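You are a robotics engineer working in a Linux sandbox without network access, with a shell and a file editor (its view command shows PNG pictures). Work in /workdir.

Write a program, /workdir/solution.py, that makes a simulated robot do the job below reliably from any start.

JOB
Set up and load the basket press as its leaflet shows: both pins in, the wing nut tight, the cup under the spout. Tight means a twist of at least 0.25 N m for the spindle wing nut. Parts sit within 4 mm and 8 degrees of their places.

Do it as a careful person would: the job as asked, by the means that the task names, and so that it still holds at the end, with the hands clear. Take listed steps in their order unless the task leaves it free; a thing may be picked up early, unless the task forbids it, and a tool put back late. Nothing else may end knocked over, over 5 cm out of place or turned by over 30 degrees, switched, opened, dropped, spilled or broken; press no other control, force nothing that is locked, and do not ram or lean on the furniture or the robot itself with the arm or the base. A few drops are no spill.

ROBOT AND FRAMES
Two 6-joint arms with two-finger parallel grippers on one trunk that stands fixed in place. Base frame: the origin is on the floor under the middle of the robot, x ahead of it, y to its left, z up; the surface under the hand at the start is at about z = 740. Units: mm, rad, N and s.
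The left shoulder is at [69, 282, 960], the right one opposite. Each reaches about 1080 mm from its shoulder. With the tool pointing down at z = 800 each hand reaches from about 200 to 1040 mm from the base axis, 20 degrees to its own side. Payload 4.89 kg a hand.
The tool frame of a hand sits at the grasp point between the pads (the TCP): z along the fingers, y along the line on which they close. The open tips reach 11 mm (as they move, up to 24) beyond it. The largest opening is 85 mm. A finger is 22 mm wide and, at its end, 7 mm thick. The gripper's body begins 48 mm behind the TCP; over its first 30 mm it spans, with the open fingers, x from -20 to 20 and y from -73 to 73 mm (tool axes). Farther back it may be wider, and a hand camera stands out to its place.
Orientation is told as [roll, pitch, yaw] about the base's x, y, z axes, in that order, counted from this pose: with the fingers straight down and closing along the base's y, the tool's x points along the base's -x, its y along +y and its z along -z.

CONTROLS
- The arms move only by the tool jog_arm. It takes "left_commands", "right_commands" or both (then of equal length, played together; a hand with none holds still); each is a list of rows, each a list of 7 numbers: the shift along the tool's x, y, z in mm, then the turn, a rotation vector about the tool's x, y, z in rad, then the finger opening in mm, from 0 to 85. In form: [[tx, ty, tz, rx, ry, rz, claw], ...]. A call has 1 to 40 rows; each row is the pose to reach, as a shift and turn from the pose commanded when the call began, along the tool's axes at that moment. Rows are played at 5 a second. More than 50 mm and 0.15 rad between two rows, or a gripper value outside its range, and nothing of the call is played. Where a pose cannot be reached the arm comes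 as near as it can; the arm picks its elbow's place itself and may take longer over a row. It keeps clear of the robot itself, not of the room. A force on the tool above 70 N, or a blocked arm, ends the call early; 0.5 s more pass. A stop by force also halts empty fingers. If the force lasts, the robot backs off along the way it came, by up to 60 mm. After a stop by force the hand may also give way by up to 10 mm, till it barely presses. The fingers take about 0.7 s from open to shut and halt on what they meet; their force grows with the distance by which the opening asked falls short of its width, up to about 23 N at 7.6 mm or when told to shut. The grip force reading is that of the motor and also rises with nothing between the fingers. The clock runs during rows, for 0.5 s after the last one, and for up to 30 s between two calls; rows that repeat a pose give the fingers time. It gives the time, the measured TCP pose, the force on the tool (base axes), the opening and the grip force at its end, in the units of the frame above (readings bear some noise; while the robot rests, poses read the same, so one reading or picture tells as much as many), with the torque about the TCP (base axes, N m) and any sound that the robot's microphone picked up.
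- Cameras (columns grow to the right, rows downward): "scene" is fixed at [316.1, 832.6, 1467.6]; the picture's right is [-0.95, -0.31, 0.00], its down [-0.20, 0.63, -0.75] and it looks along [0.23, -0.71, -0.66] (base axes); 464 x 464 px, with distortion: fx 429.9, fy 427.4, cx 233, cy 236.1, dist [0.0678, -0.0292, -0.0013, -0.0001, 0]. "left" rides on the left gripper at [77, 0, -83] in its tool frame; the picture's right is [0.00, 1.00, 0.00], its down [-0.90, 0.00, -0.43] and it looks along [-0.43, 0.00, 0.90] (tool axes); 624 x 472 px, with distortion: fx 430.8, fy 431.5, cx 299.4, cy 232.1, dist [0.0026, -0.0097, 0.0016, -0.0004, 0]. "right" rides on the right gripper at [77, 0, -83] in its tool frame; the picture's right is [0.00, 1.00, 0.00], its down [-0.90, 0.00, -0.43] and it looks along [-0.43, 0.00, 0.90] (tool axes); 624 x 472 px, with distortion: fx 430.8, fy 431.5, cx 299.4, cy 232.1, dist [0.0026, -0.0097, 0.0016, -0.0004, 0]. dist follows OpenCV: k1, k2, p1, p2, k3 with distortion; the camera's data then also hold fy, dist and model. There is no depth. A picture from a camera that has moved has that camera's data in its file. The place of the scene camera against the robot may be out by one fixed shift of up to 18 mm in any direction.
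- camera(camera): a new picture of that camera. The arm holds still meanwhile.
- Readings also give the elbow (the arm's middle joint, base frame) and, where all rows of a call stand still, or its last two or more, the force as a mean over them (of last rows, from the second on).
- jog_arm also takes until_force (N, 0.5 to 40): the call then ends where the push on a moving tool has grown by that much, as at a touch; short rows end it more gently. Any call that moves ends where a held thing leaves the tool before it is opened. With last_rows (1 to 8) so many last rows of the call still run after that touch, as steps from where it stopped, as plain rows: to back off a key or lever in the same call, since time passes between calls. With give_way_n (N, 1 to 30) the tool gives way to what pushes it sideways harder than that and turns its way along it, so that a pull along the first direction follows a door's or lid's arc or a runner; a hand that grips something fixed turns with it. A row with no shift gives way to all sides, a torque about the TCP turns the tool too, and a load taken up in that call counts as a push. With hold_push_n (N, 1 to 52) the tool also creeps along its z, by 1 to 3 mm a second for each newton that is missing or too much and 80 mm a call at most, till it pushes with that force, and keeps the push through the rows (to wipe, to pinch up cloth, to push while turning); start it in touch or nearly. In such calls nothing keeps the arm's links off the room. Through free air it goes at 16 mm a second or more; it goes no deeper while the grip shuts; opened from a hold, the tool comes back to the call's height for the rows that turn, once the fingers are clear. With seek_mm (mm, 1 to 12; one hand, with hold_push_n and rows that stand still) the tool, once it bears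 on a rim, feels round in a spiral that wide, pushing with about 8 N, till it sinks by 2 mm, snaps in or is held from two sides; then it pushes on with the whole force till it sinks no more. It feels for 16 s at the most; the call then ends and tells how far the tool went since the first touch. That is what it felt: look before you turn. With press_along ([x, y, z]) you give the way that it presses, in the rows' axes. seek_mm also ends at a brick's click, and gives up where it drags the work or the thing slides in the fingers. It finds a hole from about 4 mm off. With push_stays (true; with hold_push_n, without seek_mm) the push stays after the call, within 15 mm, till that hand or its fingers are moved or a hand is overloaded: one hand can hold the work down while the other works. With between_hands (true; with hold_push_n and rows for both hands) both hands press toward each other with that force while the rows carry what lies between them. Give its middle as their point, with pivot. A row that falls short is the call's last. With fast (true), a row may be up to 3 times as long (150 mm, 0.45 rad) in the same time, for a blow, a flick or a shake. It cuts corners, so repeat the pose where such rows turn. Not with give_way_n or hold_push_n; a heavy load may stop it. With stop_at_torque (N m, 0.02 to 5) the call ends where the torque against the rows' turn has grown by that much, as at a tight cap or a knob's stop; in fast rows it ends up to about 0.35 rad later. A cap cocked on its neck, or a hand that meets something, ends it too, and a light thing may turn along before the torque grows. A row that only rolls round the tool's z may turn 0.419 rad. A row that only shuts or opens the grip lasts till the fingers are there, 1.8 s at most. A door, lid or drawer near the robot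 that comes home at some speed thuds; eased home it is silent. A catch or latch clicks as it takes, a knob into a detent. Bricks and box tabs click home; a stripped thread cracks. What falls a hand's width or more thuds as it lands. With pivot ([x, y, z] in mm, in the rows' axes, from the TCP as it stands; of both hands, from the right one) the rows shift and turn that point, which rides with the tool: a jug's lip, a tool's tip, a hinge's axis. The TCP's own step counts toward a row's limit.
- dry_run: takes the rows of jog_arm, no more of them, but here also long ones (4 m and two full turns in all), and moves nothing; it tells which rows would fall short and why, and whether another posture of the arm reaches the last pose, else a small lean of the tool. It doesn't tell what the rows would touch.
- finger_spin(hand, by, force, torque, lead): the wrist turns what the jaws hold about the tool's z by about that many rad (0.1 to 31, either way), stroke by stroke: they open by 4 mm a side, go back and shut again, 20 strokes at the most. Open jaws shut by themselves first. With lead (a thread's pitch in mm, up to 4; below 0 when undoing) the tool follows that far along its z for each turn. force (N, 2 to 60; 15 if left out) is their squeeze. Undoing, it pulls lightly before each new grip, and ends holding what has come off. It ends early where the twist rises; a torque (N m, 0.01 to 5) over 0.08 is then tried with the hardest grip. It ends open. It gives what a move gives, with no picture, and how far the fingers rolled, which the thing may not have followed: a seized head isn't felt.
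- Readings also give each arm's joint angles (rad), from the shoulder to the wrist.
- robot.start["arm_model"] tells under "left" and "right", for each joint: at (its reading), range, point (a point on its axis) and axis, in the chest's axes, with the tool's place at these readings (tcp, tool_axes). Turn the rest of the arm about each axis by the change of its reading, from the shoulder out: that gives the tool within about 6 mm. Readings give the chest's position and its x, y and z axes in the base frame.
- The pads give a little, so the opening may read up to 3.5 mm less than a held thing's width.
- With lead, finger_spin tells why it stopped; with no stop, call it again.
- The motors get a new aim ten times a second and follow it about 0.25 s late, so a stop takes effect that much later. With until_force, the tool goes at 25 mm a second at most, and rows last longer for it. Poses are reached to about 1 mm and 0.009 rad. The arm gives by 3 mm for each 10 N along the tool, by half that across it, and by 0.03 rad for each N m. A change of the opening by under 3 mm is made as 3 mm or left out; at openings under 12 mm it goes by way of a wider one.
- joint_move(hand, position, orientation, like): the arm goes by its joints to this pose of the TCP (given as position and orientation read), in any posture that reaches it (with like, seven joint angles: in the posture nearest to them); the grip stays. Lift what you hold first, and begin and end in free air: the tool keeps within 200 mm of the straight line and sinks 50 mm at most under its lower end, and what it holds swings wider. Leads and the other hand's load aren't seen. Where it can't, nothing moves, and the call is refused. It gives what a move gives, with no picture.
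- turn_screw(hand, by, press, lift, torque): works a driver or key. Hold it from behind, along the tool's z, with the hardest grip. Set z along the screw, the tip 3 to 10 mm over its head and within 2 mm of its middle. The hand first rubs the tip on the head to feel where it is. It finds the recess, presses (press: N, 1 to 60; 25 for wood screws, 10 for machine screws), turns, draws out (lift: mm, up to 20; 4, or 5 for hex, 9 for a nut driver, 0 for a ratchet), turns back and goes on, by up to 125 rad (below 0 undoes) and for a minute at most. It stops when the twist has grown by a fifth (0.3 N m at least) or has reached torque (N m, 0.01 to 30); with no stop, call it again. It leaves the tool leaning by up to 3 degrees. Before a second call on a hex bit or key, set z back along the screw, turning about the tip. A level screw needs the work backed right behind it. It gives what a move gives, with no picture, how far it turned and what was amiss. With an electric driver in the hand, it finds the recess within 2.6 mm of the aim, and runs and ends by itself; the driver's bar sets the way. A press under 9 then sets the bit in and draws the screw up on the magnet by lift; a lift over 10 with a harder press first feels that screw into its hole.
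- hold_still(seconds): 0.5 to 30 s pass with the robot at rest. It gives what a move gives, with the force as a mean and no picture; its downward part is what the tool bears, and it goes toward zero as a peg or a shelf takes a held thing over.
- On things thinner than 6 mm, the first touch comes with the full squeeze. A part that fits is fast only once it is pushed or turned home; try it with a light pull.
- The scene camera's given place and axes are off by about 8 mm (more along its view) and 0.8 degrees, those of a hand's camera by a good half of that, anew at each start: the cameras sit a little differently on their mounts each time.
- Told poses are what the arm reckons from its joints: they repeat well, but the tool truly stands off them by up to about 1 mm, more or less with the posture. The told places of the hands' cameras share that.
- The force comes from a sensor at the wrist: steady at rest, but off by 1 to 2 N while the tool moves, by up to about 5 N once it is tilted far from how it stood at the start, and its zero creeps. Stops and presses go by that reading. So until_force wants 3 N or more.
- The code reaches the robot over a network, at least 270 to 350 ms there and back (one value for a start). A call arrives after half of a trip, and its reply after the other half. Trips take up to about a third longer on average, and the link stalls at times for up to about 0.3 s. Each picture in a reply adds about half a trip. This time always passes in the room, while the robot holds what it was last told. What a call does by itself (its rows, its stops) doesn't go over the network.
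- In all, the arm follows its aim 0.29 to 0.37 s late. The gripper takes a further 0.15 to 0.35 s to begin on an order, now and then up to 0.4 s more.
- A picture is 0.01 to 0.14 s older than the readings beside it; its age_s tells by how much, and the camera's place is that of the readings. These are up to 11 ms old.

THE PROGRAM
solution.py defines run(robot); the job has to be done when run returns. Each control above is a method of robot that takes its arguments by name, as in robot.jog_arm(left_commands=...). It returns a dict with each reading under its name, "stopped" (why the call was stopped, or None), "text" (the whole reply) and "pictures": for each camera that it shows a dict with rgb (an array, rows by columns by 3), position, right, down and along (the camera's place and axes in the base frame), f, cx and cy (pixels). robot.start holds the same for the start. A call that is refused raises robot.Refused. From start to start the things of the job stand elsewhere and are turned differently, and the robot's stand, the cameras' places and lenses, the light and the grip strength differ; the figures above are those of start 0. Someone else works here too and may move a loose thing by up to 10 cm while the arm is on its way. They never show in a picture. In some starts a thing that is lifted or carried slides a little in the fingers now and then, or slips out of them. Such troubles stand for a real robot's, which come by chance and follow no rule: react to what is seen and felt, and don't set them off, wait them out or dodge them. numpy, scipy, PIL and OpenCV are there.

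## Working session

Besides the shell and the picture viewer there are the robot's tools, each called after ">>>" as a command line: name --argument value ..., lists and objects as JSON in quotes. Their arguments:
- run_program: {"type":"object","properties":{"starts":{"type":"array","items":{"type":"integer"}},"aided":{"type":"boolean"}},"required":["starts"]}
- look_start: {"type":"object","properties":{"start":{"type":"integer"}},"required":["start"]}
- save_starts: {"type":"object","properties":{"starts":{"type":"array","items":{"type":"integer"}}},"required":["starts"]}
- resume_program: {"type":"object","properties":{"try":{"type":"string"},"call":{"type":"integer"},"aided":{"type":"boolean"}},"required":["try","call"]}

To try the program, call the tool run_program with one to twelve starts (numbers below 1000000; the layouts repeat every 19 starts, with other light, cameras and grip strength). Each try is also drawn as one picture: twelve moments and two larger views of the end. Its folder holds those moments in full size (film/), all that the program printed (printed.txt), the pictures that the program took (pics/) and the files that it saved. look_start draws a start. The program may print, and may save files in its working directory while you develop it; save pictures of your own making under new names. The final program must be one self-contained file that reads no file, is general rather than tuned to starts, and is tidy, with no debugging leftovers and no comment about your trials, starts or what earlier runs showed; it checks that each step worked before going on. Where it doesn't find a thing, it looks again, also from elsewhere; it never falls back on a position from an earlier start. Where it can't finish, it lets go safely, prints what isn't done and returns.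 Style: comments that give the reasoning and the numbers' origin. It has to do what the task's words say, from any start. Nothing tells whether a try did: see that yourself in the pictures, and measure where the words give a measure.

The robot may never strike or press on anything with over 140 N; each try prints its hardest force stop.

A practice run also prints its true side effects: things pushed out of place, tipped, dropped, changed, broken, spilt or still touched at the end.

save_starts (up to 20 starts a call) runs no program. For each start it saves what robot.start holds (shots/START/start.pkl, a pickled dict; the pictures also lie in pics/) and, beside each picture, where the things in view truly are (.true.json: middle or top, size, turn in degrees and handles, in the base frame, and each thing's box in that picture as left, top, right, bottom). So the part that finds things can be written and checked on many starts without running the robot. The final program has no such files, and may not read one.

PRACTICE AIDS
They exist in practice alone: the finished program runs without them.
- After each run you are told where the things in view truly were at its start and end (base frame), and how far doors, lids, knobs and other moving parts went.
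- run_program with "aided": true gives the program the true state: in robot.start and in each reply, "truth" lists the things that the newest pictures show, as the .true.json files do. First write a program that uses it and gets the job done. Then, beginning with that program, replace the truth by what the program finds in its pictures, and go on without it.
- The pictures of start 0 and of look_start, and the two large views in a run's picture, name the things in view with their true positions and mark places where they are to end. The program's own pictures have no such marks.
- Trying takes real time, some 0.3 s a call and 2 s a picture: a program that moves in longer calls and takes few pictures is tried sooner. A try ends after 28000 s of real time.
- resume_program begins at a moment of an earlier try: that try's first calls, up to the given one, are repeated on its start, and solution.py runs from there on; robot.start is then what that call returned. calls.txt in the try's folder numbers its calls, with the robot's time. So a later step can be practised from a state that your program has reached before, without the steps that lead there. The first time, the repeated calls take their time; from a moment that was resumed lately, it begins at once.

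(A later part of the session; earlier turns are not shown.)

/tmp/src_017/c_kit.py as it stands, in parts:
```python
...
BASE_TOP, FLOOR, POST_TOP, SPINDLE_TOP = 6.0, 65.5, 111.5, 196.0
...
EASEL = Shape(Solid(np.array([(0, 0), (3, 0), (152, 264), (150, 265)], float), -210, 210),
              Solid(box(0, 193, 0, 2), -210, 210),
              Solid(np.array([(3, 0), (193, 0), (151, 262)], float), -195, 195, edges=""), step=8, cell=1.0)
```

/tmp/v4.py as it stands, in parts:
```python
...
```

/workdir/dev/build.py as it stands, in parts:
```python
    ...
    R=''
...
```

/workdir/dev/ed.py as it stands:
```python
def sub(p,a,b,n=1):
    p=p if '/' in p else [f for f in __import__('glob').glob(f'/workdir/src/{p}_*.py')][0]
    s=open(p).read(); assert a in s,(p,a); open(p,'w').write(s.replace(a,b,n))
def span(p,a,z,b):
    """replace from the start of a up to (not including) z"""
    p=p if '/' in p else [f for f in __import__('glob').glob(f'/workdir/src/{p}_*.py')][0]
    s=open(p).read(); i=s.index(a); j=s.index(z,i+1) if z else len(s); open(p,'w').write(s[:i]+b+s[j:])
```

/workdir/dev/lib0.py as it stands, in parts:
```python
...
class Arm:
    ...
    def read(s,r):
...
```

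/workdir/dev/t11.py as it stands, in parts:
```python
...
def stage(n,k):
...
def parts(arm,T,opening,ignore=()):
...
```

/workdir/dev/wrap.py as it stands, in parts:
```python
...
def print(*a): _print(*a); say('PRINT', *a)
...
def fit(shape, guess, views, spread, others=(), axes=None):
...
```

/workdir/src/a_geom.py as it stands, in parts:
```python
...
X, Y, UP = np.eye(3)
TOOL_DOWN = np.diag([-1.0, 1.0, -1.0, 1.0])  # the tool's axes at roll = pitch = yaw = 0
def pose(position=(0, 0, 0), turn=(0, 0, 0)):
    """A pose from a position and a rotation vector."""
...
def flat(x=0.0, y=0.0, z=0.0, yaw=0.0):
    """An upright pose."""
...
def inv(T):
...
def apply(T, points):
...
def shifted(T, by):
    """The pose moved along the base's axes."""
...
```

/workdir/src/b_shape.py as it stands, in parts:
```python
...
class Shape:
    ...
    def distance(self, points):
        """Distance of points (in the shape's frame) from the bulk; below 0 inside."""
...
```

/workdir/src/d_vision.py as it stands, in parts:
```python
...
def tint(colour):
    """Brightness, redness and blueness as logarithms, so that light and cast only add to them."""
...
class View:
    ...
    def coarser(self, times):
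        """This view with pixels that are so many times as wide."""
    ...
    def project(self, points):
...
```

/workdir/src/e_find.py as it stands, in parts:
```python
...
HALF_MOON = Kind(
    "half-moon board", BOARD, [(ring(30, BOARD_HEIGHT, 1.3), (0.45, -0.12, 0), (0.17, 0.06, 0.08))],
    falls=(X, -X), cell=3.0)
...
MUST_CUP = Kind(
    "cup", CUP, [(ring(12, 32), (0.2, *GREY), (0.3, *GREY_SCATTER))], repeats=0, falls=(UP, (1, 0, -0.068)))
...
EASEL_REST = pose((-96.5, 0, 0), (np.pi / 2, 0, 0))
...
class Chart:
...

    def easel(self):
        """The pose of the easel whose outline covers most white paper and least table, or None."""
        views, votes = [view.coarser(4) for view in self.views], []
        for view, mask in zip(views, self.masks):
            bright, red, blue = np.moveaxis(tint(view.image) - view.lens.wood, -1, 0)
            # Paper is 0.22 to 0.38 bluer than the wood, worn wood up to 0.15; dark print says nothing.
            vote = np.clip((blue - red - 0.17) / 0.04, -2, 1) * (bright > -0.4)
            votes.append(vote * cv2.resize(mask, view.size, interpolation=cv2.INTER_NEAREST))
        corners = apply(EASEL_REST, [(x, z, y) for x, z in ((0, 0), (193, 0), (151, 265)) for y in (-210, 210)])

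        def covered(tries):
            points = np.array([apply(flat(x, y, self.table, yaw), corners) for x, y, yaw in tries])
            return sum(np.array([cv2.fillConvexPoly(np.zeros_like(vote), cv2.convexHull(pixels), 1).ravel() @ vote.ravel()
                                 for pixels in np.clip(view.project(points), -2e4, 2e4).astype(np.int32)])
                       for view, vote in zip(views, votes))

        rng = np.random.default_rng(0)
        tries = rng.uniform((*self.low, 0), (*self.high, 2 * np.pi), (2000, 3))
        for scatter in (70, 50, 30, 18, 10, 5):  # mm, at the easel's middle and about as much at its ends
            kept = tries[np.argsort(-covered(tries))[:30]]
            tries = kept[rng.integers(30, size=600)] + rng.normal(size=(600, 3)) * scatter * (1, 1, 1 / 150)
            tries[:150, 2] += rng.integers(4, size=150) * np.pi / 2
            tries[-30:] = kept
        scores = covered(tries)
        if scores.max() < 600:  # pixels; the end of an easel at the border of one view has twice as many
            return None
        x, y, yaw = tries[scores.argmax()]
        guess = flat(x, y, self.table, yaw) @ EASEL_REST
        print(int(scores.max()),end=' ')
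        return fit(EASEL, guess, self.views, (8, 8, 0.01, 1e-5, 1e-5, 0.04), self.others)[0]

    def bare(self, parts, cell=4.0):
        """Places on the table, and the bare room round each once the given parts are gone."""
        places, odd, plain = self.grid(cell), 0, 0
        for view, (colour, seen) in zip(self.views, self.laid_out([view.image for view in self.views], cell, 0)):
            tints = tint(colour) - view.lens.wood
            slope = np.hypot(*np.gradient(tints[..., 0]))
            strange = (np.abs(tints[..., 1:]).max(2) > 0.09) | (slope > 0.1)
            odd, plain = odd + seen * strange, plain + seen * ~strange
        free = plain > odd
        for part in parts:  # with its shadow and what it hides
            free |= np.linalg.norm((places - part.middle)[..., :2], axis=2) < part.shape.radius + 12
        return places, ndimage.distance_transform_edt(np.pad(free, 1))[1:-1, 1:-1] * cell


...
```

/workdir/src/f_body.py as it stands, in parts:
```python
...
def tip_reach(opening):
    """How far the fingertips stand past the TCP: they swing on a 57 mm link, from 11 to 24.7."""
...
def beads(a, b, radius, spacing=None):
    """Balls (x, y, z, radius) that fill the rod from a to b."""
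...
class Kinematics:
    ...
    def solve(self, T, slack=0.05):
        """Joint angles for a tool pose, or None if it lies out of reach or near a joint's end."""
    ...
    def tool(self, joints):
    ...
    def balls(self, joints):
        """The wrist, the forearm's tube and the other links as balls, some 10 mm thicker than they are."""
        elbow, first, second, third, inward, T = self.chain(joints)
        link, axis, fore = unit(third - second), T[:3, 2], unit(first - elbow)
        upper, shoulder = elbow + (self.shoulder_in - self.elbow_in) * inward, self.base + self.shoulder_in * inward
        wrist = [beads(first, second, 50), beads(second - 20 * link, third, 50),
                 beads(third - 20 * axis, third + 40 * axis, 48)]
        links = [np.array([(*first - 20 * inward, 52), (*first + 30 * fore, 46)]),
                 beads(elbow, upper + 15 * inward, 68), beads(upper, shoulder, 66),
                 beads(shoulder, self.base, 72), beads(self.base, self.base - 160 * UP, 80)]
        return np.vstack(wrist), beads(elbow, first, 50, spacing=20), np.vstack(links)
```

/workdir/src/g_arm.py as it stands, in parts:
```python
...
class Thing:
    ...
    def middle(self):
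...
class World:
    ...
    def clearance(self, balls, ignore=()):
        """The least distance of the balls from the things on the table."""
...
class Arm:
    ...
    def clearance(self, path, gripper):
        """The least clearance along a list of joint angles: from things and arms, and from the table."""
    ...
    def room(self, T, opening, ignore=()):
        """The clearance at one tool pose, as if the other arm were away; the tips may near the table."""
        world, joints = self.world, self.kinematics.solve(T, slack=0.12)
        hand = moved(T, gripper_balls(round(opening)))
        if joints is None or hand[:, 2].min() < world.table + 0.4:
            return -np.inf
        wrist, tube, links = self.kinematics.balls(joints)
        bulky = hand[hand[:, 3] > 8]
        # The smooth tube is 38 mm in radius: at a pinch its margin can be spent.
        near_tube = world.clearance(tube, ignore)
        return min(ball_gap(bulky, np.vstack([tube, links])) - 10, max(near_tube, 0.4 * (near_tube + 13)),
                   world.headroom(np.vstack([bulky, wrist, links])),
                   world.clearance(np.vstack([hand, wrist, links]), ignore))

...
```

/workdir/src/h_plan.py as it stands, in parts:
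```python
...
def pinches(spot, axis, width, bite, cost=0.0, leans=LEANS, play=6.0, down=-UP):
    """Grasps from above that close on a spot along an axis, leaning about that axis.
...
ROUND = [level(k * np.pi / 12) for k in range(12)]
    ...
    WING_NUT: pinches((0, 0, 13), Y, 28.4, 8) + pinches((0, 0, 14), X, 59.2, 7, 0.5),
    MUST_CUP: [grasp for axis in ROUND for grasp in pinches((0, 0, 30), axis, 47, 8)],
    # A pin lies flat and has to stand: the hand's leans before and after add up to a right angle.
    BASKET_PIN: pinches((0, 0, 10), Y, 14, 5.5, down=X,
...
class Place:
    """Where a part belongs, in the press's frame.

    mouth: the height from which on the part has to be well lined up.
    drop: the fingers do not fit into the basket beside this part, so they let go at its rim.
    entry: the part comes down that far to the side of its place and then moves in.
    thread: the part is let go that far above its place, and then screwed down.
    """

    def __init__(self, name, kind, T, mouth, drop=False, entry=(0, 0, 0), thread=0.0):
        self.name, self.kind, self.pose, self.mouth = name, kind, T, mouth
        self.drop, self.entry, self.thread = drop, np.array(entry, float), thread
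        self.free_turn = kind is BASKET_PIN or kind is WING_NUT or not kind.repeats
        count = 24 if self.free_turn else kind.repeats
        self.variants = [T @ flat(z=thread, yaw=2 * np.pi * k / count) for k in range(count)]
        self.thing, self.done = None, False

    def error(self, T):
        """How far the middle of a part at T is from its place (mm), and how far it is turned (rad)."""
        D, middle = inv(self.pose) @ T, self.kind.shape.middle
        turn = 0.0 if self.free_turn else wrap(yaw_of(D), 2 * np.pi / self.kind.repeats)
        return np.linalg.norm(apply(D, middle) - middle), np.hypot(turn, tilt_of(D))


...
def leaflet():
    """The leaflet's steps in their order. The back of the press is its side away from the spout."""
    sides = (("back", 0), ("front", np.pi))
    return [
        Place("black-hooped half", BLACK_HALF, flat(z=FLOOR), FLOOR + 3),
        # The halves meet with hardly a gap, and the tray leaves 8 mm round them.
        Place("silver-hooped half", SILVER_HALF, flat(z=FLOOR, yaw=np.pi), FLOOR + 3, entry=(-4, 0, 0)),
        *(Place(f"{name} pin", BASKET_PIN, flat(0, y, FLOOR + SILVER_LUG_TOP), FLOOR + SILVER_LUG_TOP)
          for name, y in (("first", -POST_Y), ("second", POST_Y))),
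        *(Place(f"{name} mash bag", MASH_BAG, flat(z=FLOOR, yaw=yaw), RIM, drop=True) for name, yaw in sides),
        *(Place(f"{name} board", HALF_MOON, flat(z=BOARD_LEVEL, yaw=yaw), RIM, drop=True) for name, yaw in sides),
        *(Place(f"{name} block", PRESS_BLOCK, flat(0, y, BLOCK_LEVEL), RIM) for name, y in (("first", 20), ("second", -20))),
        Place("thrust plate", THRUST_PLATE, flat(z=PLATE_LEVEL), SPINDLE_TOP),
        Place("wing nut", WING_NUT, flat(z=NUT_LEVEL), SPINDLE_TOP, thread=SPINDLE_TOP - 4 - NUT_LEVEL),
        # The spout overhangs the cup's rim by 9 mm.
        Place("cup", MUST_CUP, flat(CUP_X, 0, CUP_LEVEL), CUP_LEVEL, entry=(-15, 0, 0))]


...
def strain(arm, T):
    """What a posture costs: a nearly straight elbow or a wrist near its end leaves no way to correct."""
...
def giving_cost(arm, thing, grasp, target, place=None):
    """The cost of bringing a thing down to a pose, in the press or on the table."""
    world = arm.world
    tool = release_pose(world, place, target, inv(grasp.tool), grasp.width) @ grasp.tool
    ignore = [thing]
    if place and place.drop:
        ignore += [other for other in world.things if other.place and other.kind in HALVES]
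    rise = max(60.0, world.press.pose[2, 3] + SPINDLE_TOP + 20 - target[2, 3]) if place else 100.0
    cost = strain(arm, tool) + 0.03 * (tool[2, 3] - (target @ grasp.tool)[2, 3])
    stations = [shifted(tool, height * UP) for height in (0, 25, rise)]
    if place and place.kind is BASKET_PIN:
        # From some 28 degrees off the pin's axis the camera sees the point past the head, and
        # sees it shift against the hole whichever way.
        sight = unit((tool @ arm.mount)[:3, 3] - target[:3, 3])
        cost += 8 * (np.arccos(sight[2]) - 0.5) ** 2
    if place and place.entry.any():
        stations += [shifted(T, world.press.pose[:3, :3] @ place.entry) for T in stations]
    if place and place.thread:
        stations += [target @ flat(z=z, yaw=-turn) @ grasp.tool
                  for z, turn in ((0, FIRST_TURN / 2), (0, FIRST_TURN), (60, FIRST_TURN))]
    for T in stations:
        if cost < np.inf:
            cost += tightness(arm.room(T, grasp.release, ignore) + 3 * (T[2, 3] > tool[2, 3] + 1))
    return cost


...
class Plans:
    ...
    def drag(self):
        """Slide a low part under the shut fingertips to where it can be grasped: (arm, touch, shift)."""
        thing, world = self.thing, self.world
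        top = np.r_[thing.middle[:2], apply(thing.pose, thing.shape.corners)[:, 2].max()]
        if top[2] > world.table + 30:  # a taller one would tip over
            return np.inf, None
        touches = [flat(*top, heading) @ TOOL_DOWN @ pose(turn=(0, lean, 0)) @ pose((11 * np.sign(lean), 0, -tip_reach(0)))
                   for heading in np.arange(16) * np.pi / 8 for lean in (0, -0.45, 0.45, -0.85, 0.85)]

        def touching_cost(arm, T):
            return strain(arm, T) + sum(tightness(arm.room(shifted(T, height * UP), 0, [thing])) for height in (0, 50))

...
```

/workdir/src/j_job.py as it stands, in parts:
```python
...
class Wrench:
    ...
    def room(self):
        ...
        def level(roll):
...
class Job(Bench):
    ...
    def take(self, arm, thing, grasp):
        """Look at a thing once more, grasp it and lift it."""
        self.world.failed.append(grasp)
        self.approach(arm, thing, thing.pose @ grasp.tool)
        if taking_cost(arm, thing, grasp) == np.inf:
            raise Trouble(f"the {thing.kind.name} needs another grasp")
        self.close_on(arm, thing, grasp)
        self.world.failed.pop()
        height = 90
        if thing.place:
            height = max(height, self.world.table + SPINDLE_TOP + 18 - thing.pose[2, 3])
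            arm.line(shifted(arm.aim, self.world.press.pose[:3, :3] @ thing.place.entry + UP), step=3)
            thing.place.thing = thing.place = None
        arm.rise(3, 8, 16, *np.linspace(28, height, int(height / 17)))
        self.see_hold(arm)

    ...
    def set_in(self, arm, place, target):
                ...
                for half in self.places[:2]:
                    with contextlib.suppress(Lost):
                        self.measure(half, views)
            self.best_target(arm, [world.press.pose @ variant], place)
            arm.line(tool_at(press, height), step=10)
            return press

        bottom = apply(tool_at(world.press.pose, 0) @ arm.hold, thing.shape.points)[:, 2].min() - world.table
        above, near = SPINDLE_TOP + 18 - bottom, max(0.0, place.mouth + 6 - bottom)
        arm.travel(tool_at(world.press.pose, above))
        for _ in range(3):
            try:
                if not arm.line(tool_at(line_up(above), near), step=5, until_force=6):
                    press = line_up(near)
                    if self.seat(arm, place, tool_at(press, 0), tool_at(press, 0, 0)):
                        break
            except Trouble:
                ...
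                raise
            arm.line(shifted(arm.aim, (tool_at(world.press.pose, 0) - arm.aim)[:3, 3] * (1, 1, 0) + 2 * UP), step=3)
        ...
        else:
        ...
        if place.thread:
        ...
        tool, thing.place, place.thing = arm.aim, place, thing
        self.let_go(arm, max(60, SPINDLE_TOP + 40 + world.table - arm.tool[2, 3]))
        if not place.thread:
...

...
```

View /workdir/view/a.png

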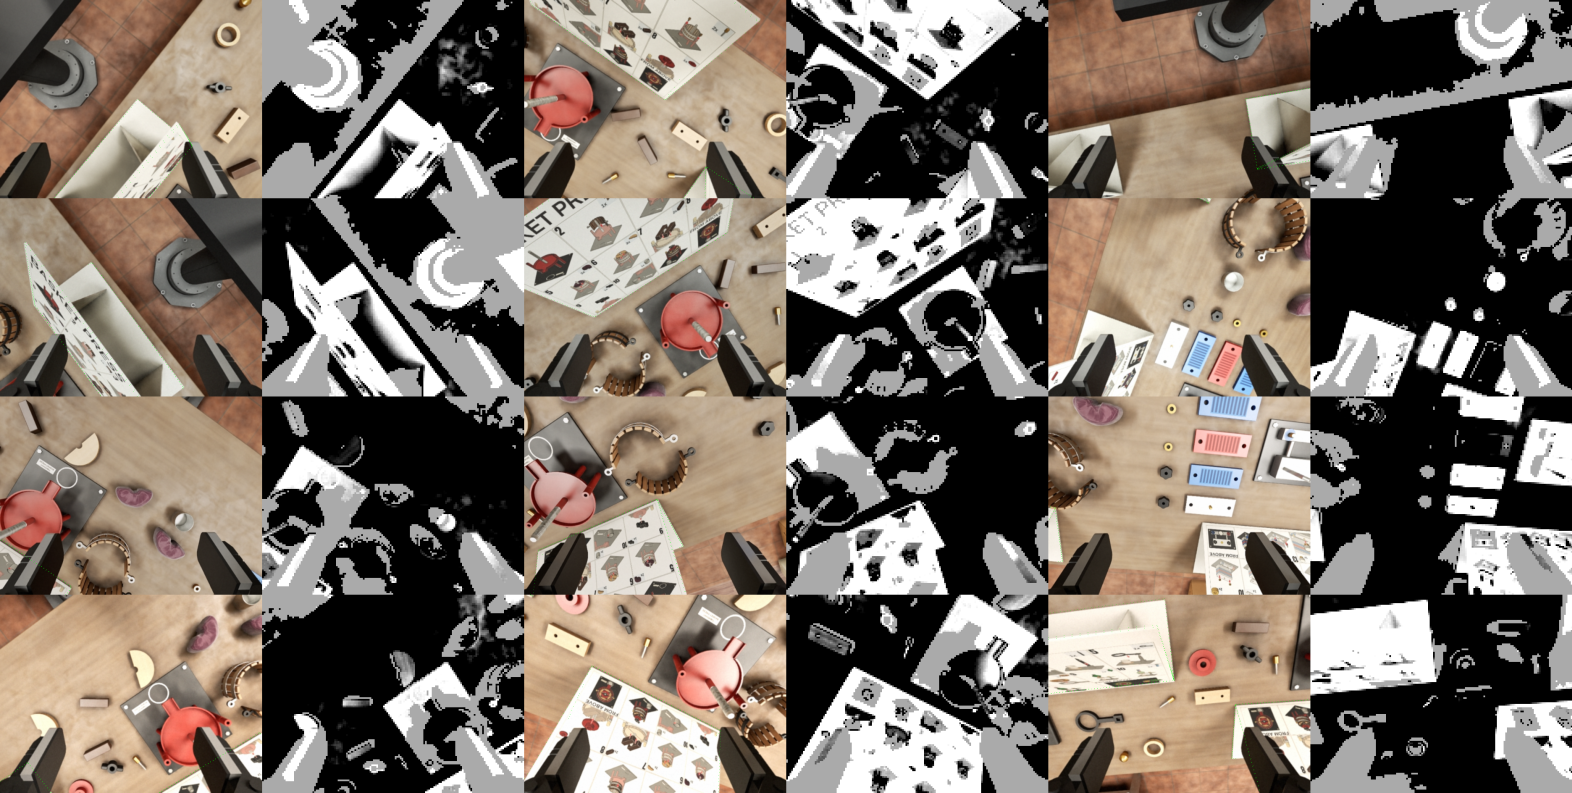

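```bash
cd /workdir; cat > /tmp/ed9.py <<'EOF'
exec(open('/workdir/dev/ed.py').read())
span('e','    def easel(self):','    def bare(','''    def easel(self):
        """The pose of the easel whose outline covers most white paper and least table, or None."""
        views, votes = [view.coarser(4) for view in self.views], []
        for view, mask in zip(views, self.masks):
            bright, red, blue = np.moveaxis(tint(view.image) - view.lens.wood, -1, 0)
            # Paper is 0.22 to 0.38 bluer than the wood, worn wood up to 0.15. Dark print says
            # nothing, nor does the olive shade behind the panel.
            paper, wood = blue - red > 0.18, (blue - red < 0.13) & (red > -0.07)
            votes.append((1.0 * paper - wood) * (bright > -0.4) * cv2.resize(mask, view.size, interpolation=cv2.INTER_NEAREST))
        corners = apply(EASEL_REST, [(x, z, y) for x, z in ((0, 0), (193, 0), (151, 265)) for y in (-210, 210)])

        def covered(poses, penalty=1.0):
            points, total = np.array([apply(T, corners) for T in poses]), 0
            for view, vote in zip(views, votes):
                weights = np.maximum(vote, -penalty).ravel()
                total += np.array([cv2.fillConvexPoly(np.zeros_like(vote), cv2.convexHull(pixels), 1).ravel() @ weights
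                                   for pixels in np.clip(view.project(points), -2e4, 2e4).astype(np.int32)])
            return total

        rng = np.random.default_rng(0)
        tries = rng.uniform((*self.low, self.table, 0), (*self.high, self.table, 2 * np.pi), (2000, 4))
        for scatter in (90, 70, 50, 35, 20, 12, 6):  # mm; while it is wide, a near miss costs little
            kept = tries[np.argsort(-covered([flat(*row) for row in tries], min(1, 25 / scatter)))[:30]]
            tries = kept[rng.integers(30, size=600)] + rng.normal(size=(600, 4)) * scatter * (1, 1, 0, 1 / 200)
            tries[:200, 3] += rng.integers(4, size=200) * np.pi / 2
            tries[-30:] = kept
        scores = covered([flat(*row) for row in tries])
        if scores.max() < 700:  # pixels; the end of an easel at the border of one view has more
            return None
        # The outline hardly tells front from back; the edges do.
        print(int(scores.max()),end=' ')
        return max((fit(EASEL, flat(*tries[scores.argmax()]) @ flat(yaw=turn) @ EASEL_REST, self.views,
                        (10, 10, 0.01, 1e-5, 1e-5, 0.05), self.others) for turn in (0, np.pi)),
                   key=lambda pair: pair[1] * covered([pair[0] @ inv(EASEL_REST)])[0])[0]

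''')
EOF
python /tmp/ed9.py; export OMP_NUM_THREADS=1; timeout 570 python /tmp/v4.py 0 > /tmp/o1.txt 2>&1 & timeout 570 python /tmp/v4.py 1 > /tmp/o2.txt 2>&1; wait; cat /tmp/o1.txt /tmp/o2.txt
```

```text
15629 7978 2173 19: [879.  63.] e1 a-1 s0.77 [ 571. -560.] e0 a-0 s0.74 [818. 729.] e669 a93 s0.25 2 4
9916 9792 731 21: [829. 559.] e1 a0 s0.74 [538. -58.] e1 a0 s0.71 [ 596. -751.] e695 a116 s0.17 2 4
15151 6955 2189 23: [879.   9.] e1 a0 s0.78 [ 571. -611.] e1 a0 s0.78 [818. 684.] e677 a93 s0.27 2 4
15265 6720 2122 25: [871.  14.] e1 a0 s0.79 [ 571. -609.] e1 a0 s0.78 [957. 763.] e754 a-42 s0.26 2 4
14616 7840 1366 27: [871.  76.] e1 a-0 s0.76 [ 571. -510.] e0 a-0 s0.72 [825. 785.] e711 a90 s0.52 2 5
12632 6738 1736 29: [930.  11.] e1 a0 s0.73 [ 622. -609.] e2 a0 s0.77 [849. 707.] e701 a103 s0.24 2 5
14525 7557 2532 38: [879.  63.] e1 a-1 s0.74 [ 572. -559.] e1 a0 s0.74 [822. 736.] e675 a90 s0.48 2 4
15454 7016 3321 42: [879.  10.] e0 a-0 s0.74 [ 570. -610.] e1 a-0 s0.77 [798. 676.] e671 a106 s0.20 2 4
14470 7870 1329 46: [871.  76.] e1 a-0 s0.76 [ 570. -510.] e1 a-0 s0.73 [823. 786.] e711 a91 s0.46 2 4
12520 6581 1386 48: [929.   9.] e1 a-0 s0.74 [ 621. -610.] e0 a0 s0.76 [848. 671.] e666 a104 s0.25 2 4
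14108 9024 1859 51: [918. 164.] e2 a0 s0.78 [ 623. -509.] e2 a0 s0.69 [867. 787.] e626 a94 s0.44 2 4
13800 7584 2056 54: [908.  34.] e1 a-0 s0.78 [ 621. -560.] e0 a0 s0.81 [848. 721.] e688 a101 s0.28 2 4
16725 8968 1605 60: [861. 162.] e1 a-1 s0.70 [ 570. -510.] e1 a-0 s0.70 [819. 786.] e625 a-91 s0.41 2 4
16490 8153 3617 64: [867.  60.] e1 a-0 s0.80 [ 571. -560.] e1 a0 s0.75 [822. 717.] e658 a-78 s0.23 2 4
15376 5271 3477 812 20: [880. -39.] e1 a-0 s0.77 [ 571. -659.] e1 a0 s0.75 [805. 653.] e697 a-71 s0.28 [733. 675.] e729 a61 s0.30 2 5
16290 8551 1513 22: [861. 162.] e1 a-1 s0.72 [ 571. -511.] e1 a-0 s0.71 [824. 786.] e625 a89 s0.52 2 4
5056 4676 763 24: [1064.  -79.] e4 a0 s0.76 [ 774. -659.] e3 a0 s0.65 [918. 672.] e766 a68 s0.27 2 4
15699 8208 2774 26: [868.  61.] e1 a-0 s0.75 [ 573. -559.] e2 a-0 s0.72 [824. 719.] e660 a-77 s0.20 2 4
16049 8252 1543 28: [865.  84.] e1 a-0 s0.73 [ 570. -510.] e1 a-0 s0.71 [822. 785.] e703 a89 s0.48 2 5
11393 7888 1055 30: [956.  38.] e3 a-0 s0.78 [ 672. -560.] e1 a-0 s0.73 [810. 799.] e774 a0 s0.48 2 4
16962 8509 1297 41: [860. 162.] e0 a-1 s0.70 [ 571. -510.] e0 a-0 s0.69 [784. 761.] e604 a-79 s0.19 2 4
15687 7830 2626 45: [868.  61.] e1 a-0 s0.77 [ 572. -559.] e1 a0 s0.74 [826. 723.] e665 a-77 s0.20 2 4
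16274 8493 1336 47: [865.  84.] e1 a-0 s0.77 [ 572. -510.] e1 a-0 s0.73 [822. 786.] e704 a88 s0.56 2 5
10446 7452 1320 49: [954.  37.] e2 a-0 s0.78 [ 670. -561.] e1 a0 s0.77 [810. 797.] e773 a0 s0.44 2 5
15584 6904 2325 53: [881.  24.] e2 a-0 s0.79 [ 571. -610.] e0 a-0 s0.80 [875. 797.] e773 a-157 s0.18 2 4
14839 7889 2131 57: [879.  63.] e1 a-1 s0.77 [ 570. -560.] e1 a-0 s0.77 [817. 735.] e675 a90 s0.34 2 4
13994 6578 2285 61: [880.  10.] e1 a-0 s0.79 [ 571. -610.] e0 a0 s0.76 [913. 755.] e746 a-25 s0.23 2 4
```

```bash
cd /workdir; cat > /tmp/ed9.py <<'EOF'
exec(open('/workdir/dev/ed.py').read())
sub('e',"paper, wood = blue - red > 0.18, (blue - red < 0.13) & (red > -0.07)","paper, wood = np.abs(blue - red - 0.31) < 0.13, (blue - red < 0.15) & (red > -0.08)")
sub('e',"(1.0 * paper - wood)","(paper - 2.0 * wood)")
sub('e',"penalty=1.0","penalty=2.0")
sub('e',"min(1, 25 / scatter)","35 / scatter")
EOF
python /tmp/ed9.py; export OMP_NUM_THREADS=1; timeout 570 python /tmp/v4.py 0 > /tmp/o1.txt 2>&1 & timeout 570 python /tmp/v4.py 1 > /tmp/o2.txt 2>&1; wait; cat /tmp/o1.txt /tmp/o2.txt | cut -c1-150
```

```text
13081 7357 2034 19: [879.  63.] e1 a-1 s0.77 [ 571. -560.] e0 a-0 s0.74 [876. 850.] e787 a-2 s0.71 2 4
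8860 5910 985 21: [829. 559.] e1 a0 s0.74 [538. -58.] e1 a0 s0.71 [ 525. -850.] e792 a-178 s0.78 2 4
12803 6684 2602 23: [879.   9.] e1 a0 s0.78 [ 571. -611.] e1 a0 s0.78 [875. 799.] e789 a-0 s0.72 2 4
13232 6475 2374 25: [871.  14.] e1 a0 s0.79 [ 571. -609.] e1 a0 s0.78 [876. 800.] e786 a1 s0.72 2 4
11602 6703 1339 27: [871.  76.] e1 a-0 s0.76 [ 571. -510.] e0 a-0 s0.73 [876. 899.] e823 a180 s0.69 2 4
10533 6492 2021 771 29: [930.  11.] e1 a0 s0.73 [ 622. -609.] e2 a0 s0.77 [925. 800.] e790 a-180 s0.76 [594. 910.] e960 a-0 s0.64 2 5
11585 6663 1912 38: [879.  63.] e1 a-0 s0.74 [ 572. -559.] e1 a0 s0.74 [876. 851.] e788 a-2 s0.72 2 4
13114 6660 2680 42: [879.  10.] e0 a-0 s0.74 [ 570. -610.] e1 a-0 s0.77 [876. 800.] e790 a-0 s0.77 2 4
10762 6800 1103 46: [871.  76.] e1 a-0 s0.76 [ 570. -510.] e1 a-0 s0.73 [876. 900.] e824 a180 s0.72 2 4
9939 5529 1787 48: [929.   9.] e1 a-0 s0.74 [ 621. -610.] e0 a0 s0.76 [925. 799.] e789 a180 s0.74 2 4
12066 8731 1175 51: [918. 164.] e2 a0 s0.78 [ 623. -509.] e2 a0 s0.69 [924. 901.] e738 a-177 s0.76 2 4
11250 7087 1701 54: [908.  34.] e1 a-0 s0.78 [ 621. -560.] e0 a0 s0.81 [925. 849.] e814 a178 s0.80 2 4
14445 8623 1356 60: [861. 162.] e1 a-1 s0.70 [ 570. -510.] e1 a-0 s0.70 [876. 900.] e738 a179 s0.70 2 4
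14092 7653 2126 64: [867.  60.] e1 a-0 s0.80 [ 570. -560.] e1 a0 s0.75 [876. 850.] e790 a0 s0.75 2 4
13218 5052 3201 20: [880. -39.] e1 a-0 s0.77 [ 571. -659.] e1 a0 s0.75 [876. 751.] e791 a-0 s0.81 2 4
13994 8057 1310 22: [861. 162.] e1 a-1 s0.72 [ 571. -511.] e1 a-0 s0.71 [874. 899.] e737 a179 s0.68 2 4
3685 4413 817 24: [1064.  -79.] e4 a0 s0.75 [ 774. -659.] e3 a0 s0.65 [1076.  753.] e834 a2 s0.86 2 4
13274 7638 1904 26: [868.  61.] e1 a-0 s0.75 [ 573. -559.] e2 a-0 s0.72 [875. 850.] e790 a1 s0.70 2 4
13476 7837 1327 28: [865.  84.] e1 a-0 s0.73 [ 570. -510.] e1 a-0 s0.71 [876. 900.] e816 a178 s0.71 2 4
9606 7385 1003 30: [956.  38.] e3 a-0 s0.78 [ 672. -560.] e1 a-0 s0.73 [976. 850.] e812 a-180 s0.84 2 5
14454 8048 1227 41: [860. 162.] e0 a-1 s0.70 [ 571. -510.] e0 a-0 s0.69 [874. 900.] e738 a179 s0.72 2 4
13484 7394 2030 45: [868.  61.] e1 a-0 s0.77 [ 572. -559.] e1 a0 s0.74 [876. 851.] e791 a1 s0.74 2 4
13932 8056 1241 47: [865.  84.] e1 a-0 s0.77 [ 572. -510.] e1 a-0 s0.73 [874. 900.] e816 a178 s0.76 2 4
8331 6613 1216 49: [954.  37.] e2 a-0 s0.78 [ 670. -561.] e1 a0 s0.77 [976. 848.] e810 a-180 s0.85 2 4
13075 6551 2585 53: [881.  24.] e2 a-0 s0.79 [ 571. -610.] e0 a-0 s0.80 [876. 801.] e777 a-0 s0.76 2 4
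12261 7457 2025 57: [879.  63.] e1 a-1 s0.77 [ 570. -560.] e1 a-0 s0.77 [877. 850.] e787 a-2 s0.72 2 4
11278 6346 2426 61: [880.  10.] e1 a-0 s0.79 [ 571. -610.] e0 a0 s0.76 [875. 799.] e789 a-0 s0.71 2 4
```

```bash
cd /workdir; cat > /tmp/ed10.py <<'EOF'
exec(open('/workdir/dev/ed.py').read())
sub('e',"        print(int(scores.max()),end=' ')\n","")
sub('g',"max(near_tube, 0.4 * (near_tube + 13))","max(near_tube, (near_tube + 21) / 4)")
sub('h',"""    mouth: the height from which on the part has to be well lined up.
""","""    mouth: the height from which on the part has to be well lined up.
    above: the height from which it comes straight down.
""")
sub('h',"def __init__(self, name, kind, T, mouth, drop=False, entry=(0, 0, 0), thread=0.0):\n        self.name, self.kind, self.pose, self.mouth = name, kind, T, mouth",
"def __init__(self, name, kind, T, mouth, above=SPINDLE_TOP + 18, drop=False, entry=(0, 0, 0), thread=0.0):\n        self.name, self.kind, self.pose, self.mouth, self.above = name, kind, T, mouth, above")
sub('h',"CUP_LEVEL, entry=(-15, 0, 0))","CUP_LEVEL, above=90, entry=(-15, 0, 0))")
sub('h',"world.press.pose[2, 3] + SPINDLE_TOP + 20 - target[2, 3])","world.table + place.above + 2 - target[2, 3])")
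sub('j',"self.world.table + SPINDLE_TOP + 18 - thing.pose[2, 3])","self.world.table + thing.place.above - thing.pose[2, 3])")
sub('j',"above, near = SPINDLE_TOP + 18 - bottom","above, near = place.above - bottom")
sub('j',"max(60, SPINDLE_TOP + 40 + world.table - arm.tool[2, 3])","max(60, world.table + place.above + 22 - arm.tool[2, 3])")
span('h','        top = np.r_[thing.middle[:2]','        def touching_cost','''        top = apply(thing.pose, thing.shape.corners)[:, 2].max()
        if top > world.table + 30:  # a taller one would tip over
            return np.inf, None
        # The tips may press anywhere well within its outline.
        spots = thing.middle + [(0, 0, 0), *(30 * level(k * np.pi / 6) for k in range(12))]
        spots = spots[(thing.shape.distance(apply(inv(thing.pose), spots)) < -6) | (np.arange(13) == 0)]
        touches = [flat(x, y, top, heading) @ TOOL_DOWN @ pose(turn=(0, lean, 0)) @ pose((11 * np.sign(lean), 0, -tip_reach(0)))
                   for x, y, _ in spots for heading in np.arange(24) * np.pi / 12 for lean in (0, -0.45, 0.45, -0.85, 0.85)]

''')
EOF
python /tmp/ed10.py; export OMP_NUM_THREADS=1; python dev/t10.py 2 & python dev/t10.py 5; wait
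```

```text
5: hal:l0.2/36 hal:l0.2/36 pin:r0.6/27 pin:r4.3/12>l0.8/20 bag:r0.0/24 bag:l0.0/12 boa:r0.2/12 boa:r0.2/12 blo:r0.2/12 blo:r0.2/0 pla:r1.4/24 nut:r0.4/12 cup:r0.2/12 14
2: hal:l0.2/36 hal:r0.2/36 pin:l0.6/27 pin:l0.2/0>r0.8/34 bag:r0.0/12 bag:r0.1/0 boa:rdrag[-35. -20.   0.]>r0.5/12 boa:STUCK[1047.   39.  747.] blo:l0.2/12 blo:l0.6/12 pla:l2.1/36 nut:l0.4/12 cup:STUCK[ 755. -425.  761.] 39
```

```bash
cd /workdir; cat > /tmp/v2.py <<'EOF'
_s=open("/workdir/dev/t11.py").read(); exec(_s[:_s.rindex("if __na"+"me__")])
R=lambda d:{k:round(float(v),1) for k,v in d.items()} if isinstance(d,dict) else d
j=stage(2,7); t=[t for t in j.world.things if t.kind is HALF_MOON and not t.place][0]; print(t.middle)
top = apply(t.pose, t.shape.corners)[:, 2].max(); res=[]
spots = t.middle + [(0, 0, 0), *(30 * level(k * np.pi / 6) for k in range(12))]
spots = spots[(t.shape.distance(apply(inv(t.pose), spots)) < -6) | (np.arange(13) == 0)]; print(spots)
a=j.arms[0]
for x,y,_ in spots:
  for h in np.arange(24)*np.pi/12:
    for lean in (0,-0.45,0.45,-.65,.65,-0.85,0.85,-1.05,1.05):
        T=flat(x,y,top, h) @ TOOL_DOWN @ pose(turn=(0, lean, 0)) @ pose((11 * np.sign(lean), 0, -tip_reach(0)))
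        res.append((a.room(T,0,[t]),(round(x),round(y)),lean,round(np.degrees(h)),a,T))
res.sort(key=lambda r:-r[0])
for r in res[:16]:
    T=r[5]; q=a.kinematics.solve(T); L=a.kinematics.balls(q)[2]
    who=[(round(j.world.clearance(L[[i]],[o for o in j.world.things if o is not u]),1),i,u.kind.name if u.kind else len(u.shape.points)) for i in range(len(L)) for u in j.world.things]
    print(r[:4],R(parts(r[4],r[5],0,[t])),round(r[4].room(r[5]@flat(z=-85),85),1),round(r[4].room(shifted(T,50*UP),0),1),round(strain(r[4],r[5]),1),min(who,key=lambda w:w[0]),[round(a.room(shifted(T,d*level(np.radians(135))),0,[t])) if a.room(shifted(T,d*level(np.radians(135))),0,[t])>-99 else None for d in (40,80,120,160,200)])
j=stage(2,12); pl=j.places[12]; t=[t for t in j.world.things if t.kind is MUST_CUP][0]; P=j.world.press.pose; a=j.arms[1]
for h in (45,52,60,68,75):
  for lean in np.radians([-12,-6,0,6,12]):
    g=pinches((0,0,30),level(np.radians(h)),47,8,leans=[lean])[0]; T=P@pl.pose@g.tool
    print(h,round(np.degrees(lean)),[round(a.room(shifted(T,z*UP+e*P[:3,:3]@pl.entry),54,[t]),1) for e in (0,1) for z in (0,25,84)],a.kinematics.solve(T,0))
EOF
python /tmp/v2.py
```

```text
[1047.03   39.    747.  ]
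[[1047.03   39.    747.  ]
 [1047.03   69.    747.  ]
 [1032.03   64.98  747.  ]
 [1032.03   13.02  747.  ]
 [1047.03    9.    747.  ]]
(np.float64(5.585532257503019), (1032, 65), -0.85, 345) {'tab': 14.0, 'self': 69.0, 'hand': 40.0, 'wrist': 34.1, 'links': 5.6, 'fing': 40.0, 'tube': 40.0} 40.0 24.2 0.1 (np.float64(5.6), 6, 672) [-1, -2, 2, -5, 21]
(np.float64(-0.9569317360772374), (1032, 65), -0.85, 0) {'tab': 14.0, 'self': 59.8, 'hand': 19.7, 'wrist': 7.8, 'links': -1.0, 'fing': 40.0, 'tube': 40.0} 37.2 13.7 0.3 (np.float64(-1.0), 6, 672) [21, 21, 12, -5, 9]
(np.float64(-4.085217459243303), (1032, 65), 0.65, 150) {'tab': 14.0, 'self': 69.6, 'hand': 40.0, 'wrist': 17.1, 'links': -4.1, 'fing': 40.0, 'tube': 14.6} 12.7 -3.2 0.9 (np.float64(-4.1), 0, 672) [-26, -21, -1, 29, 40]
(np.float64(-4.085217459243474), (1032, 65), -0.65, 330) {'tab': 14.0, 'self': 69.6, 'hand': 40.0, 'wrist': 17.1, 'links': -4.1, 'fing': 40.0, 'tube': 14.6} 12.7 -3.2 0.5 (np.float64(-4.1), 0, 672) [-26, -21, -1, 29, 40]
(np.float64(-4.809037951028586), (1032, 65), -0.65, 345) {'tab': 14.0, 'self': 63.6, 'hand': 40.0, 'wrist': 40.0, 'links': -4.8, 'fing': 40.0, 'tube': 40.0} 40.0 25.0 0.5 (np.float64(-4.8), 6, 672) [7, 4, 9, 22, 32]
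(np.float64(-5.779833195214266), (1032, 13), -0.85, 345) {'tab': 14.0, 'self': 66.0, 'hand': 11.6, 'wrist': 8.0, 'links': -5.8, 'fing': 40.0, 'tube': 40.0} 40.0 11.3 0.4 (np.float64(-5.8), 6, 672) [21, 21, 21, -5, 0]
(np.float64(-8.252461194895368), (1032, 65), -0.65, 0) {'tab': 14.0, 'self': 56.3, 'hand': 40.0, 'wrist': 22.7, 'links': -8.3, 'fing': 40.0, 'tube': 40.0} 40.0 8.0 0.7 (np.float64(-8.3), 6, 672) [40, 28, 32, 22, 26]
(np.float64(-8.543525108902081), (1047, 69), -0.85, 0) {'tab': 14.0, 'self': 59.0, 'hand': 21.7, 'wrist': 15.2, 'links': -8.5, 'fing': 40.0, 'tube': 40.0} 36.0 5.8 0.5 (np.float64(-8.5), 6, 672) [21, 20, 19, -5, 0]
(np.float64(-9.143073145543447), (1047, 69), -0.85, 345) {'tab': 14.0, 'self': 68.4, 'hand': 40.0, 'wrist': 34.1, 'links': -9.1, 'fing': 40.0, 'tube': 35.7} 29.3 18.9 0.3 (np.float64(-9.1), 6, 672) [-8, -13, -7, -5, 13]
(np.float64(-10.016126593818655), (1032, 13), 0.85, 135) {'tab': 14.0, 'self': 79.3, 'hand': 40.0, 'wrist': 17.2, 'links': -10.0, 'fing': 40.0, 'tube': 4.8} -22.4 -10.6 0.9 (np.float64(-10.0), 6, 672) [-38, -36, -23, 8, 30]
(np.float64(-10.016126593818655), (1032, 13), -0.85, 315) {'tab': 14.0, 'self': 79.3, 'hand': 40.0, 'wrist': 17.2, 'links': -10.0, 'fing': 40.0, 'tube': 4.8} -22.4 -10.6 0.6 (np.float64(-10.0), 6, 672) [-38, -36, -23, 3, 15]
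(np.float64(-10.50836429964405), (1047, 9), -0.85, 330) {'tab': 14.0, 'self': 72.6, 'hand': 30.4, 'wrist': 40.0, 'links': -10.5, 'fing': 40.0, 'tube': 40.0} 15.0 -11.8 0.7 (np.float64(-10.5), 6, 672) [4, -17, -13, 0, -5]
(np.float64(-10.508364299644121), (1047, 9), 0.85, 150) {'tab': 14.0, 'self': 72.6, 'hand': 40.0, 'wrist': 40.0, 'links': -10.5, 'fing': 40.0, 'tube': 40.0} 15.0 -11.8 1.3 (np.float64(-10.5), 6, 672) [4, -17, -13, 4, 26]
(np.float64(-11.417591500018645), (1047, 39), -1.05, 345) {'tab': 14.0, 'self': 72.0, 'hand': 10.1, 'wrist': -6.3, 'links': -11.4, 'fing': 40.0, 'tube': -1.9} 20.9 -5.0 0.3 (np.float64(-11.4), 6, 672) [-15, -9, -14, -21, -8]
(np.float64(-12.173359193768498), (1032, 13), 0.85, 150) {'tab': 14.0, 'self': 73.9, 'hand': 40.0, 'wrist': 37.9, 'links': -12.2, 'fing': 40.0, 'tube': 40.0} 21.5 12.8 0.9 (np.float64(-12.2), 6, 672) [0, -11, -5, 18, 26]
(np.float64(-12.173359193768498), (1032, 13), -0.85, 330) {'tab': 14.0, 'self': 73.9, 'hand': 30.9, 'wrist': 37.9, 'links': -12.2, 'fing': 40.0, 'tube': 40.0} 21.5 12.8 0.4 (np.float64(-12.2), 6, 672) [0, -11, -5, -5, 3]
45 -12 [-inf, -inf, -inf, -inf, -inf, -inf] [ 0.22  1.37  0.22  1.47  1.39 -2.15]
45 -6 [np.float64(-2.0), np.float64(-3.5), -inf, -inf, -inf, -inf] [ 0.24  1.28  0.4   1.62  1.48 -2.12]
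45 0 [np.float64(-3.3), np.float64(-3.0), np.float64(25.1), np.float64(-3.3), -inf, -inf] [ 0.26  1.23  0.51  1.74  1.57 -2.09]
45 6 [np.float64(-4.6), np.float64(-2.5), np.float64(24.0), np.float64(-4.6), np.float64(2.0), np.float64(33.8)] [ 0.29  1.2   0.59  1.84  1.66 -2.07]
45 12 [np.float64(-6.4), np.float64(-2.5), np.float64(21.8), np.float64(-5.6), np.float64(2.0), np.float64(31.0)] [ 0.32  1.17  0.66  1.93  1.76 -2.05]
52 -12 [-inf, -inf, -inf, -inf, -inf, -inf] None
52 -6 [np.float64(1.0), -inf, -inf, -inf, -inf, -inf] [ 0.24  1.3   0.36  1.59  1.49 -2.24]
52 0 [np.float64(-0.3), np.float64(0.0), np.float64(28.6), np.float64(0.2), -inf, -inf] [ 0.26  1.23  0.51  1.74  1.57 -2.21]
52 6 [np.float64(-2.0), np.float64(0.0), np.float64(27.7), np.float64(-2.0), np.float64(5.0), np.float64(38.2)] [ 0.29  1.19  0.62  1.87  1.66 -2.19]
52 12 [np.float64(-4.1), np.float64(0.0), np.float64(25.1), np.float64(-3.9), np.float64(5.0), np.float64(35.4)] [ 0.31  1.16  0.71  1.98  1.74 -2.18]
60 -12 [-inf, -inf, -inf, -inf, -inf, -inf] None
60 -6 [-inf, -inf, -inf, -inf, -inf, -inf] [ 0.24  1.32  0.31  1.56  1.5  -2.38]
60 0 [np.float64(3.0), np.float64(3.5), np.float64(32.7), np.float64(4.7), -inf, -inf] [ 0.26  1.23  0.51  1.74  1.57 -2.35]
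60 6 [np.float64(-3.0), np.float64(3.5), np.float64(31.8), np.float64(2.2), np.float64(8.1), 40.0] [ 0.29  1.18  0.64  1.89  1.65 -2.34]
60 12 [np.float64(-10.8), np.float64(3.5), np.float64(27.1), np.float64(0.1), np.float64(7.5), 40.0] [ 0.31  1.14  0.75  2.03  1.72 -2.32]
68 -12 [-inf, -inf, -inf, -inf, -inf, -inf] None
68 -6 [-inf, -inf, -inf, -inf, -inf, -inf] [ 0.25  1.35  0.26  1.52  1.51 -2.51]
68 0 [np.float64(3.1), np.float64(6.5), np.float64(37.8), np.float64(6.8), -inf, -inf] [ 0.26  1.23  0.51  1.74  1.57 -2.49]
68 6 [np.float64(-6.5), np.float64(6.5), np.float64(29.5), np.float64(6.7), np.float64(11.8), 40.0] [ 0.28  1.17  0.67  1.92  1.64 -2.48]
68 12 [np.float64(-15.5), np.float64(3.9), np.float64(20.6), np.float64(-3.3), np.float64(11.5), np.float64(33.7)] [ 0.3   1.12  0.79  2.07  1.7  -2.47]
75 -12 [-inf, -inf, -inf, -inf, -inf, -inf] None
75 -6 [-inf, -inf, -inf, -inf, -inf, -inf] [ 0.25  1.37  0.21  1.49  1.52 -2.63]
75 0 [np.float64(1.3), np.float64(8.5), np.float64(36.2), np.float64(6.8), -inf, -inf] [ 0.26  1.23  0.51  1.74  1.57 -2.62]
75 6 [np.float64(-8.7), np.float64(8.9), np.float64(26.7), np.float64(4.1), np.float64(15.4), np.float64(39.5)] [ 0.28  1.16  0.68  1.93  1.62 -2.6 ]
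75 12 [np.float64(-18.3), np.float64(1.6), np.float64(16.1), np.float64(-6.4), np.float64(10.7), np.float64(28.8)] [ 0.3   1.11  0.81  2.1   1.68 -2.59]
```

```bash
cd /workdir; cat > /tmp/ed10.py <<'EOF'
exec(open('/workdir/dev/ed.py').read())
sub('f',"beads(elbow, upper + 15 * inward, 68), beads(upper, shoulder, 66),","beads(elbow, upper + 10 * inward, 63, spacing=25), beads(upper, shoulder, 60, spacing=30),")
sub('f',"(*first - 20 * inward, 52), (*first + 30 * fore, 46)","(*first - 20 * inward, 49), (*first + 30 * fore, 45)")
sub('f',"some 10 mm thicker","8 to 12 mm thicker")
sub('h',"for lean in (0, -0.45, 0.45, -0.85, 0.85)]","for lean in (0, -0.35, 0.35, -0.65, 0.65, -0.9, 0.9)]")
sub('h',"""    MUST_CUP: [grasp for axis in ROUND for grasp in pinches((0, 0, 30), axis, 47, 8)],
""","""    # Held near the pads' edge, the cup goes under the spout with 7 mm more room for the hand.
    MUST_CUP: [grasp for axis in ROUND for grasp in pinches((0, 0, 30), axis, 47, 8)] + [
        grasp for axis in ROUND for side in (-7, 7)
        for grasp in pinches(30 * UP + side * np.cross(UP, axis), axis, 47, 10, 1.5, leans=(0.08 * np.sign(side),))],
""")
sub('h',"above=90","above=82")
EOF
python /tmp/ed10.py; export OMP_NUM_THREADS=1; python dev/t10.py 2 & python dev/t10.py 5; wait; cat > /tmp/v2.py <<'EOF'
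_s=open("/workdir/dev/t11.py").read(); exec(_s[:_s.rindex("if __na"+"me__")])
j=stage(2,12); pl=j.places[12]; t=[t for t in j.world.things if t.kind is MUST_CUP][0]; P=j.world.press.pose; a=j.arms[1]
for h in (45,60,75,90):
 for side in (-7,7):
  for lean in (-.16,-.08,0,.08,.16):
    ax=level(np.radians(h)); g=pinches(30*UP+side*np.cross(UP,ax),ax,47,10,leans=[lean])[0]; T=P@pl.pose@g.tool
    r=[round(float(a.room(shifted(T,z*UP+e*P[:3,:3]@pl.entry),54,[t])),1) for e in (0,1) for z in (0,25,76)]
    if min(r)>-5: print(h,side,lean,r,a.kinematics.solve(T,0),giving_cost(a,t,g,P@pl.pose,pl))
EOF
python /tmp/v2.py
```

```text
5: hal:l0.2/36 hal:l0.2/36 pin:r0.6/27 pin:r4.3/12>l0.8/20 bag:r0.0/24 bag:l0.0/12 boa:r0.2/12 boa:r0.2/12 blo:r0.2/12 blo:r0.2/0 pla:r1.4/24 nut:r0.4/12 cup:r0.2/12 14
2: hal:l0.2/36 hal:r0.2/36 pin:l0.6/27 pin:l0.2/0>r0.8/34 bag:r0.0/12 bag:r0.1/0 boa:rdrag[-35. -20.   0.]>r0.5/12 boa:ldrag[-141.  141.    0.]>l0.7/0>l0.3/12 blo:l0.2/12 blo:l0.6/12 pla:l1.8/36 nut:l0.4/12 cup:r0.1/5 26
45 7 0.16 [-2.4, 1.6, 20.6, -1.9, 7.2, 32.8] [ 0.3   1.2   0.62  1.89  1.71 -2.07] inf
60 7 0.08 [2.8, 7.0, 34.1, 8.4, 14.8, 37.1] [ 0.27  1.21  0.58  1.85  1.63 -2.34] 1.9463526305934378
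60 7 0.16 [-3.8, 7.0, 30.4, 6.1, 14.8, 37.7] [ 0.29  1.17  0.67  1.96  1.69 -2.33] inf
75 7 0.08 [-1.7, 11.4, 29.7, 12.3, 22.1, 40.0] [ 0.27  1.2   0.6   1.87  1.61 -2.61] inf
90 7 0.08 [-3.4, 14.6, 28.3, 10.6, 23.7, 40.0] [ 0.27  1.19  0.62  1.89  1.59 -2.87] inf
```

```bash
cd /workdir; python dev/build.py; python -c "import solution" && python -m pyflakes solution.py 2>/dev/null | head; cp -r src /tmp/src_018
```

```text
(no output)
```

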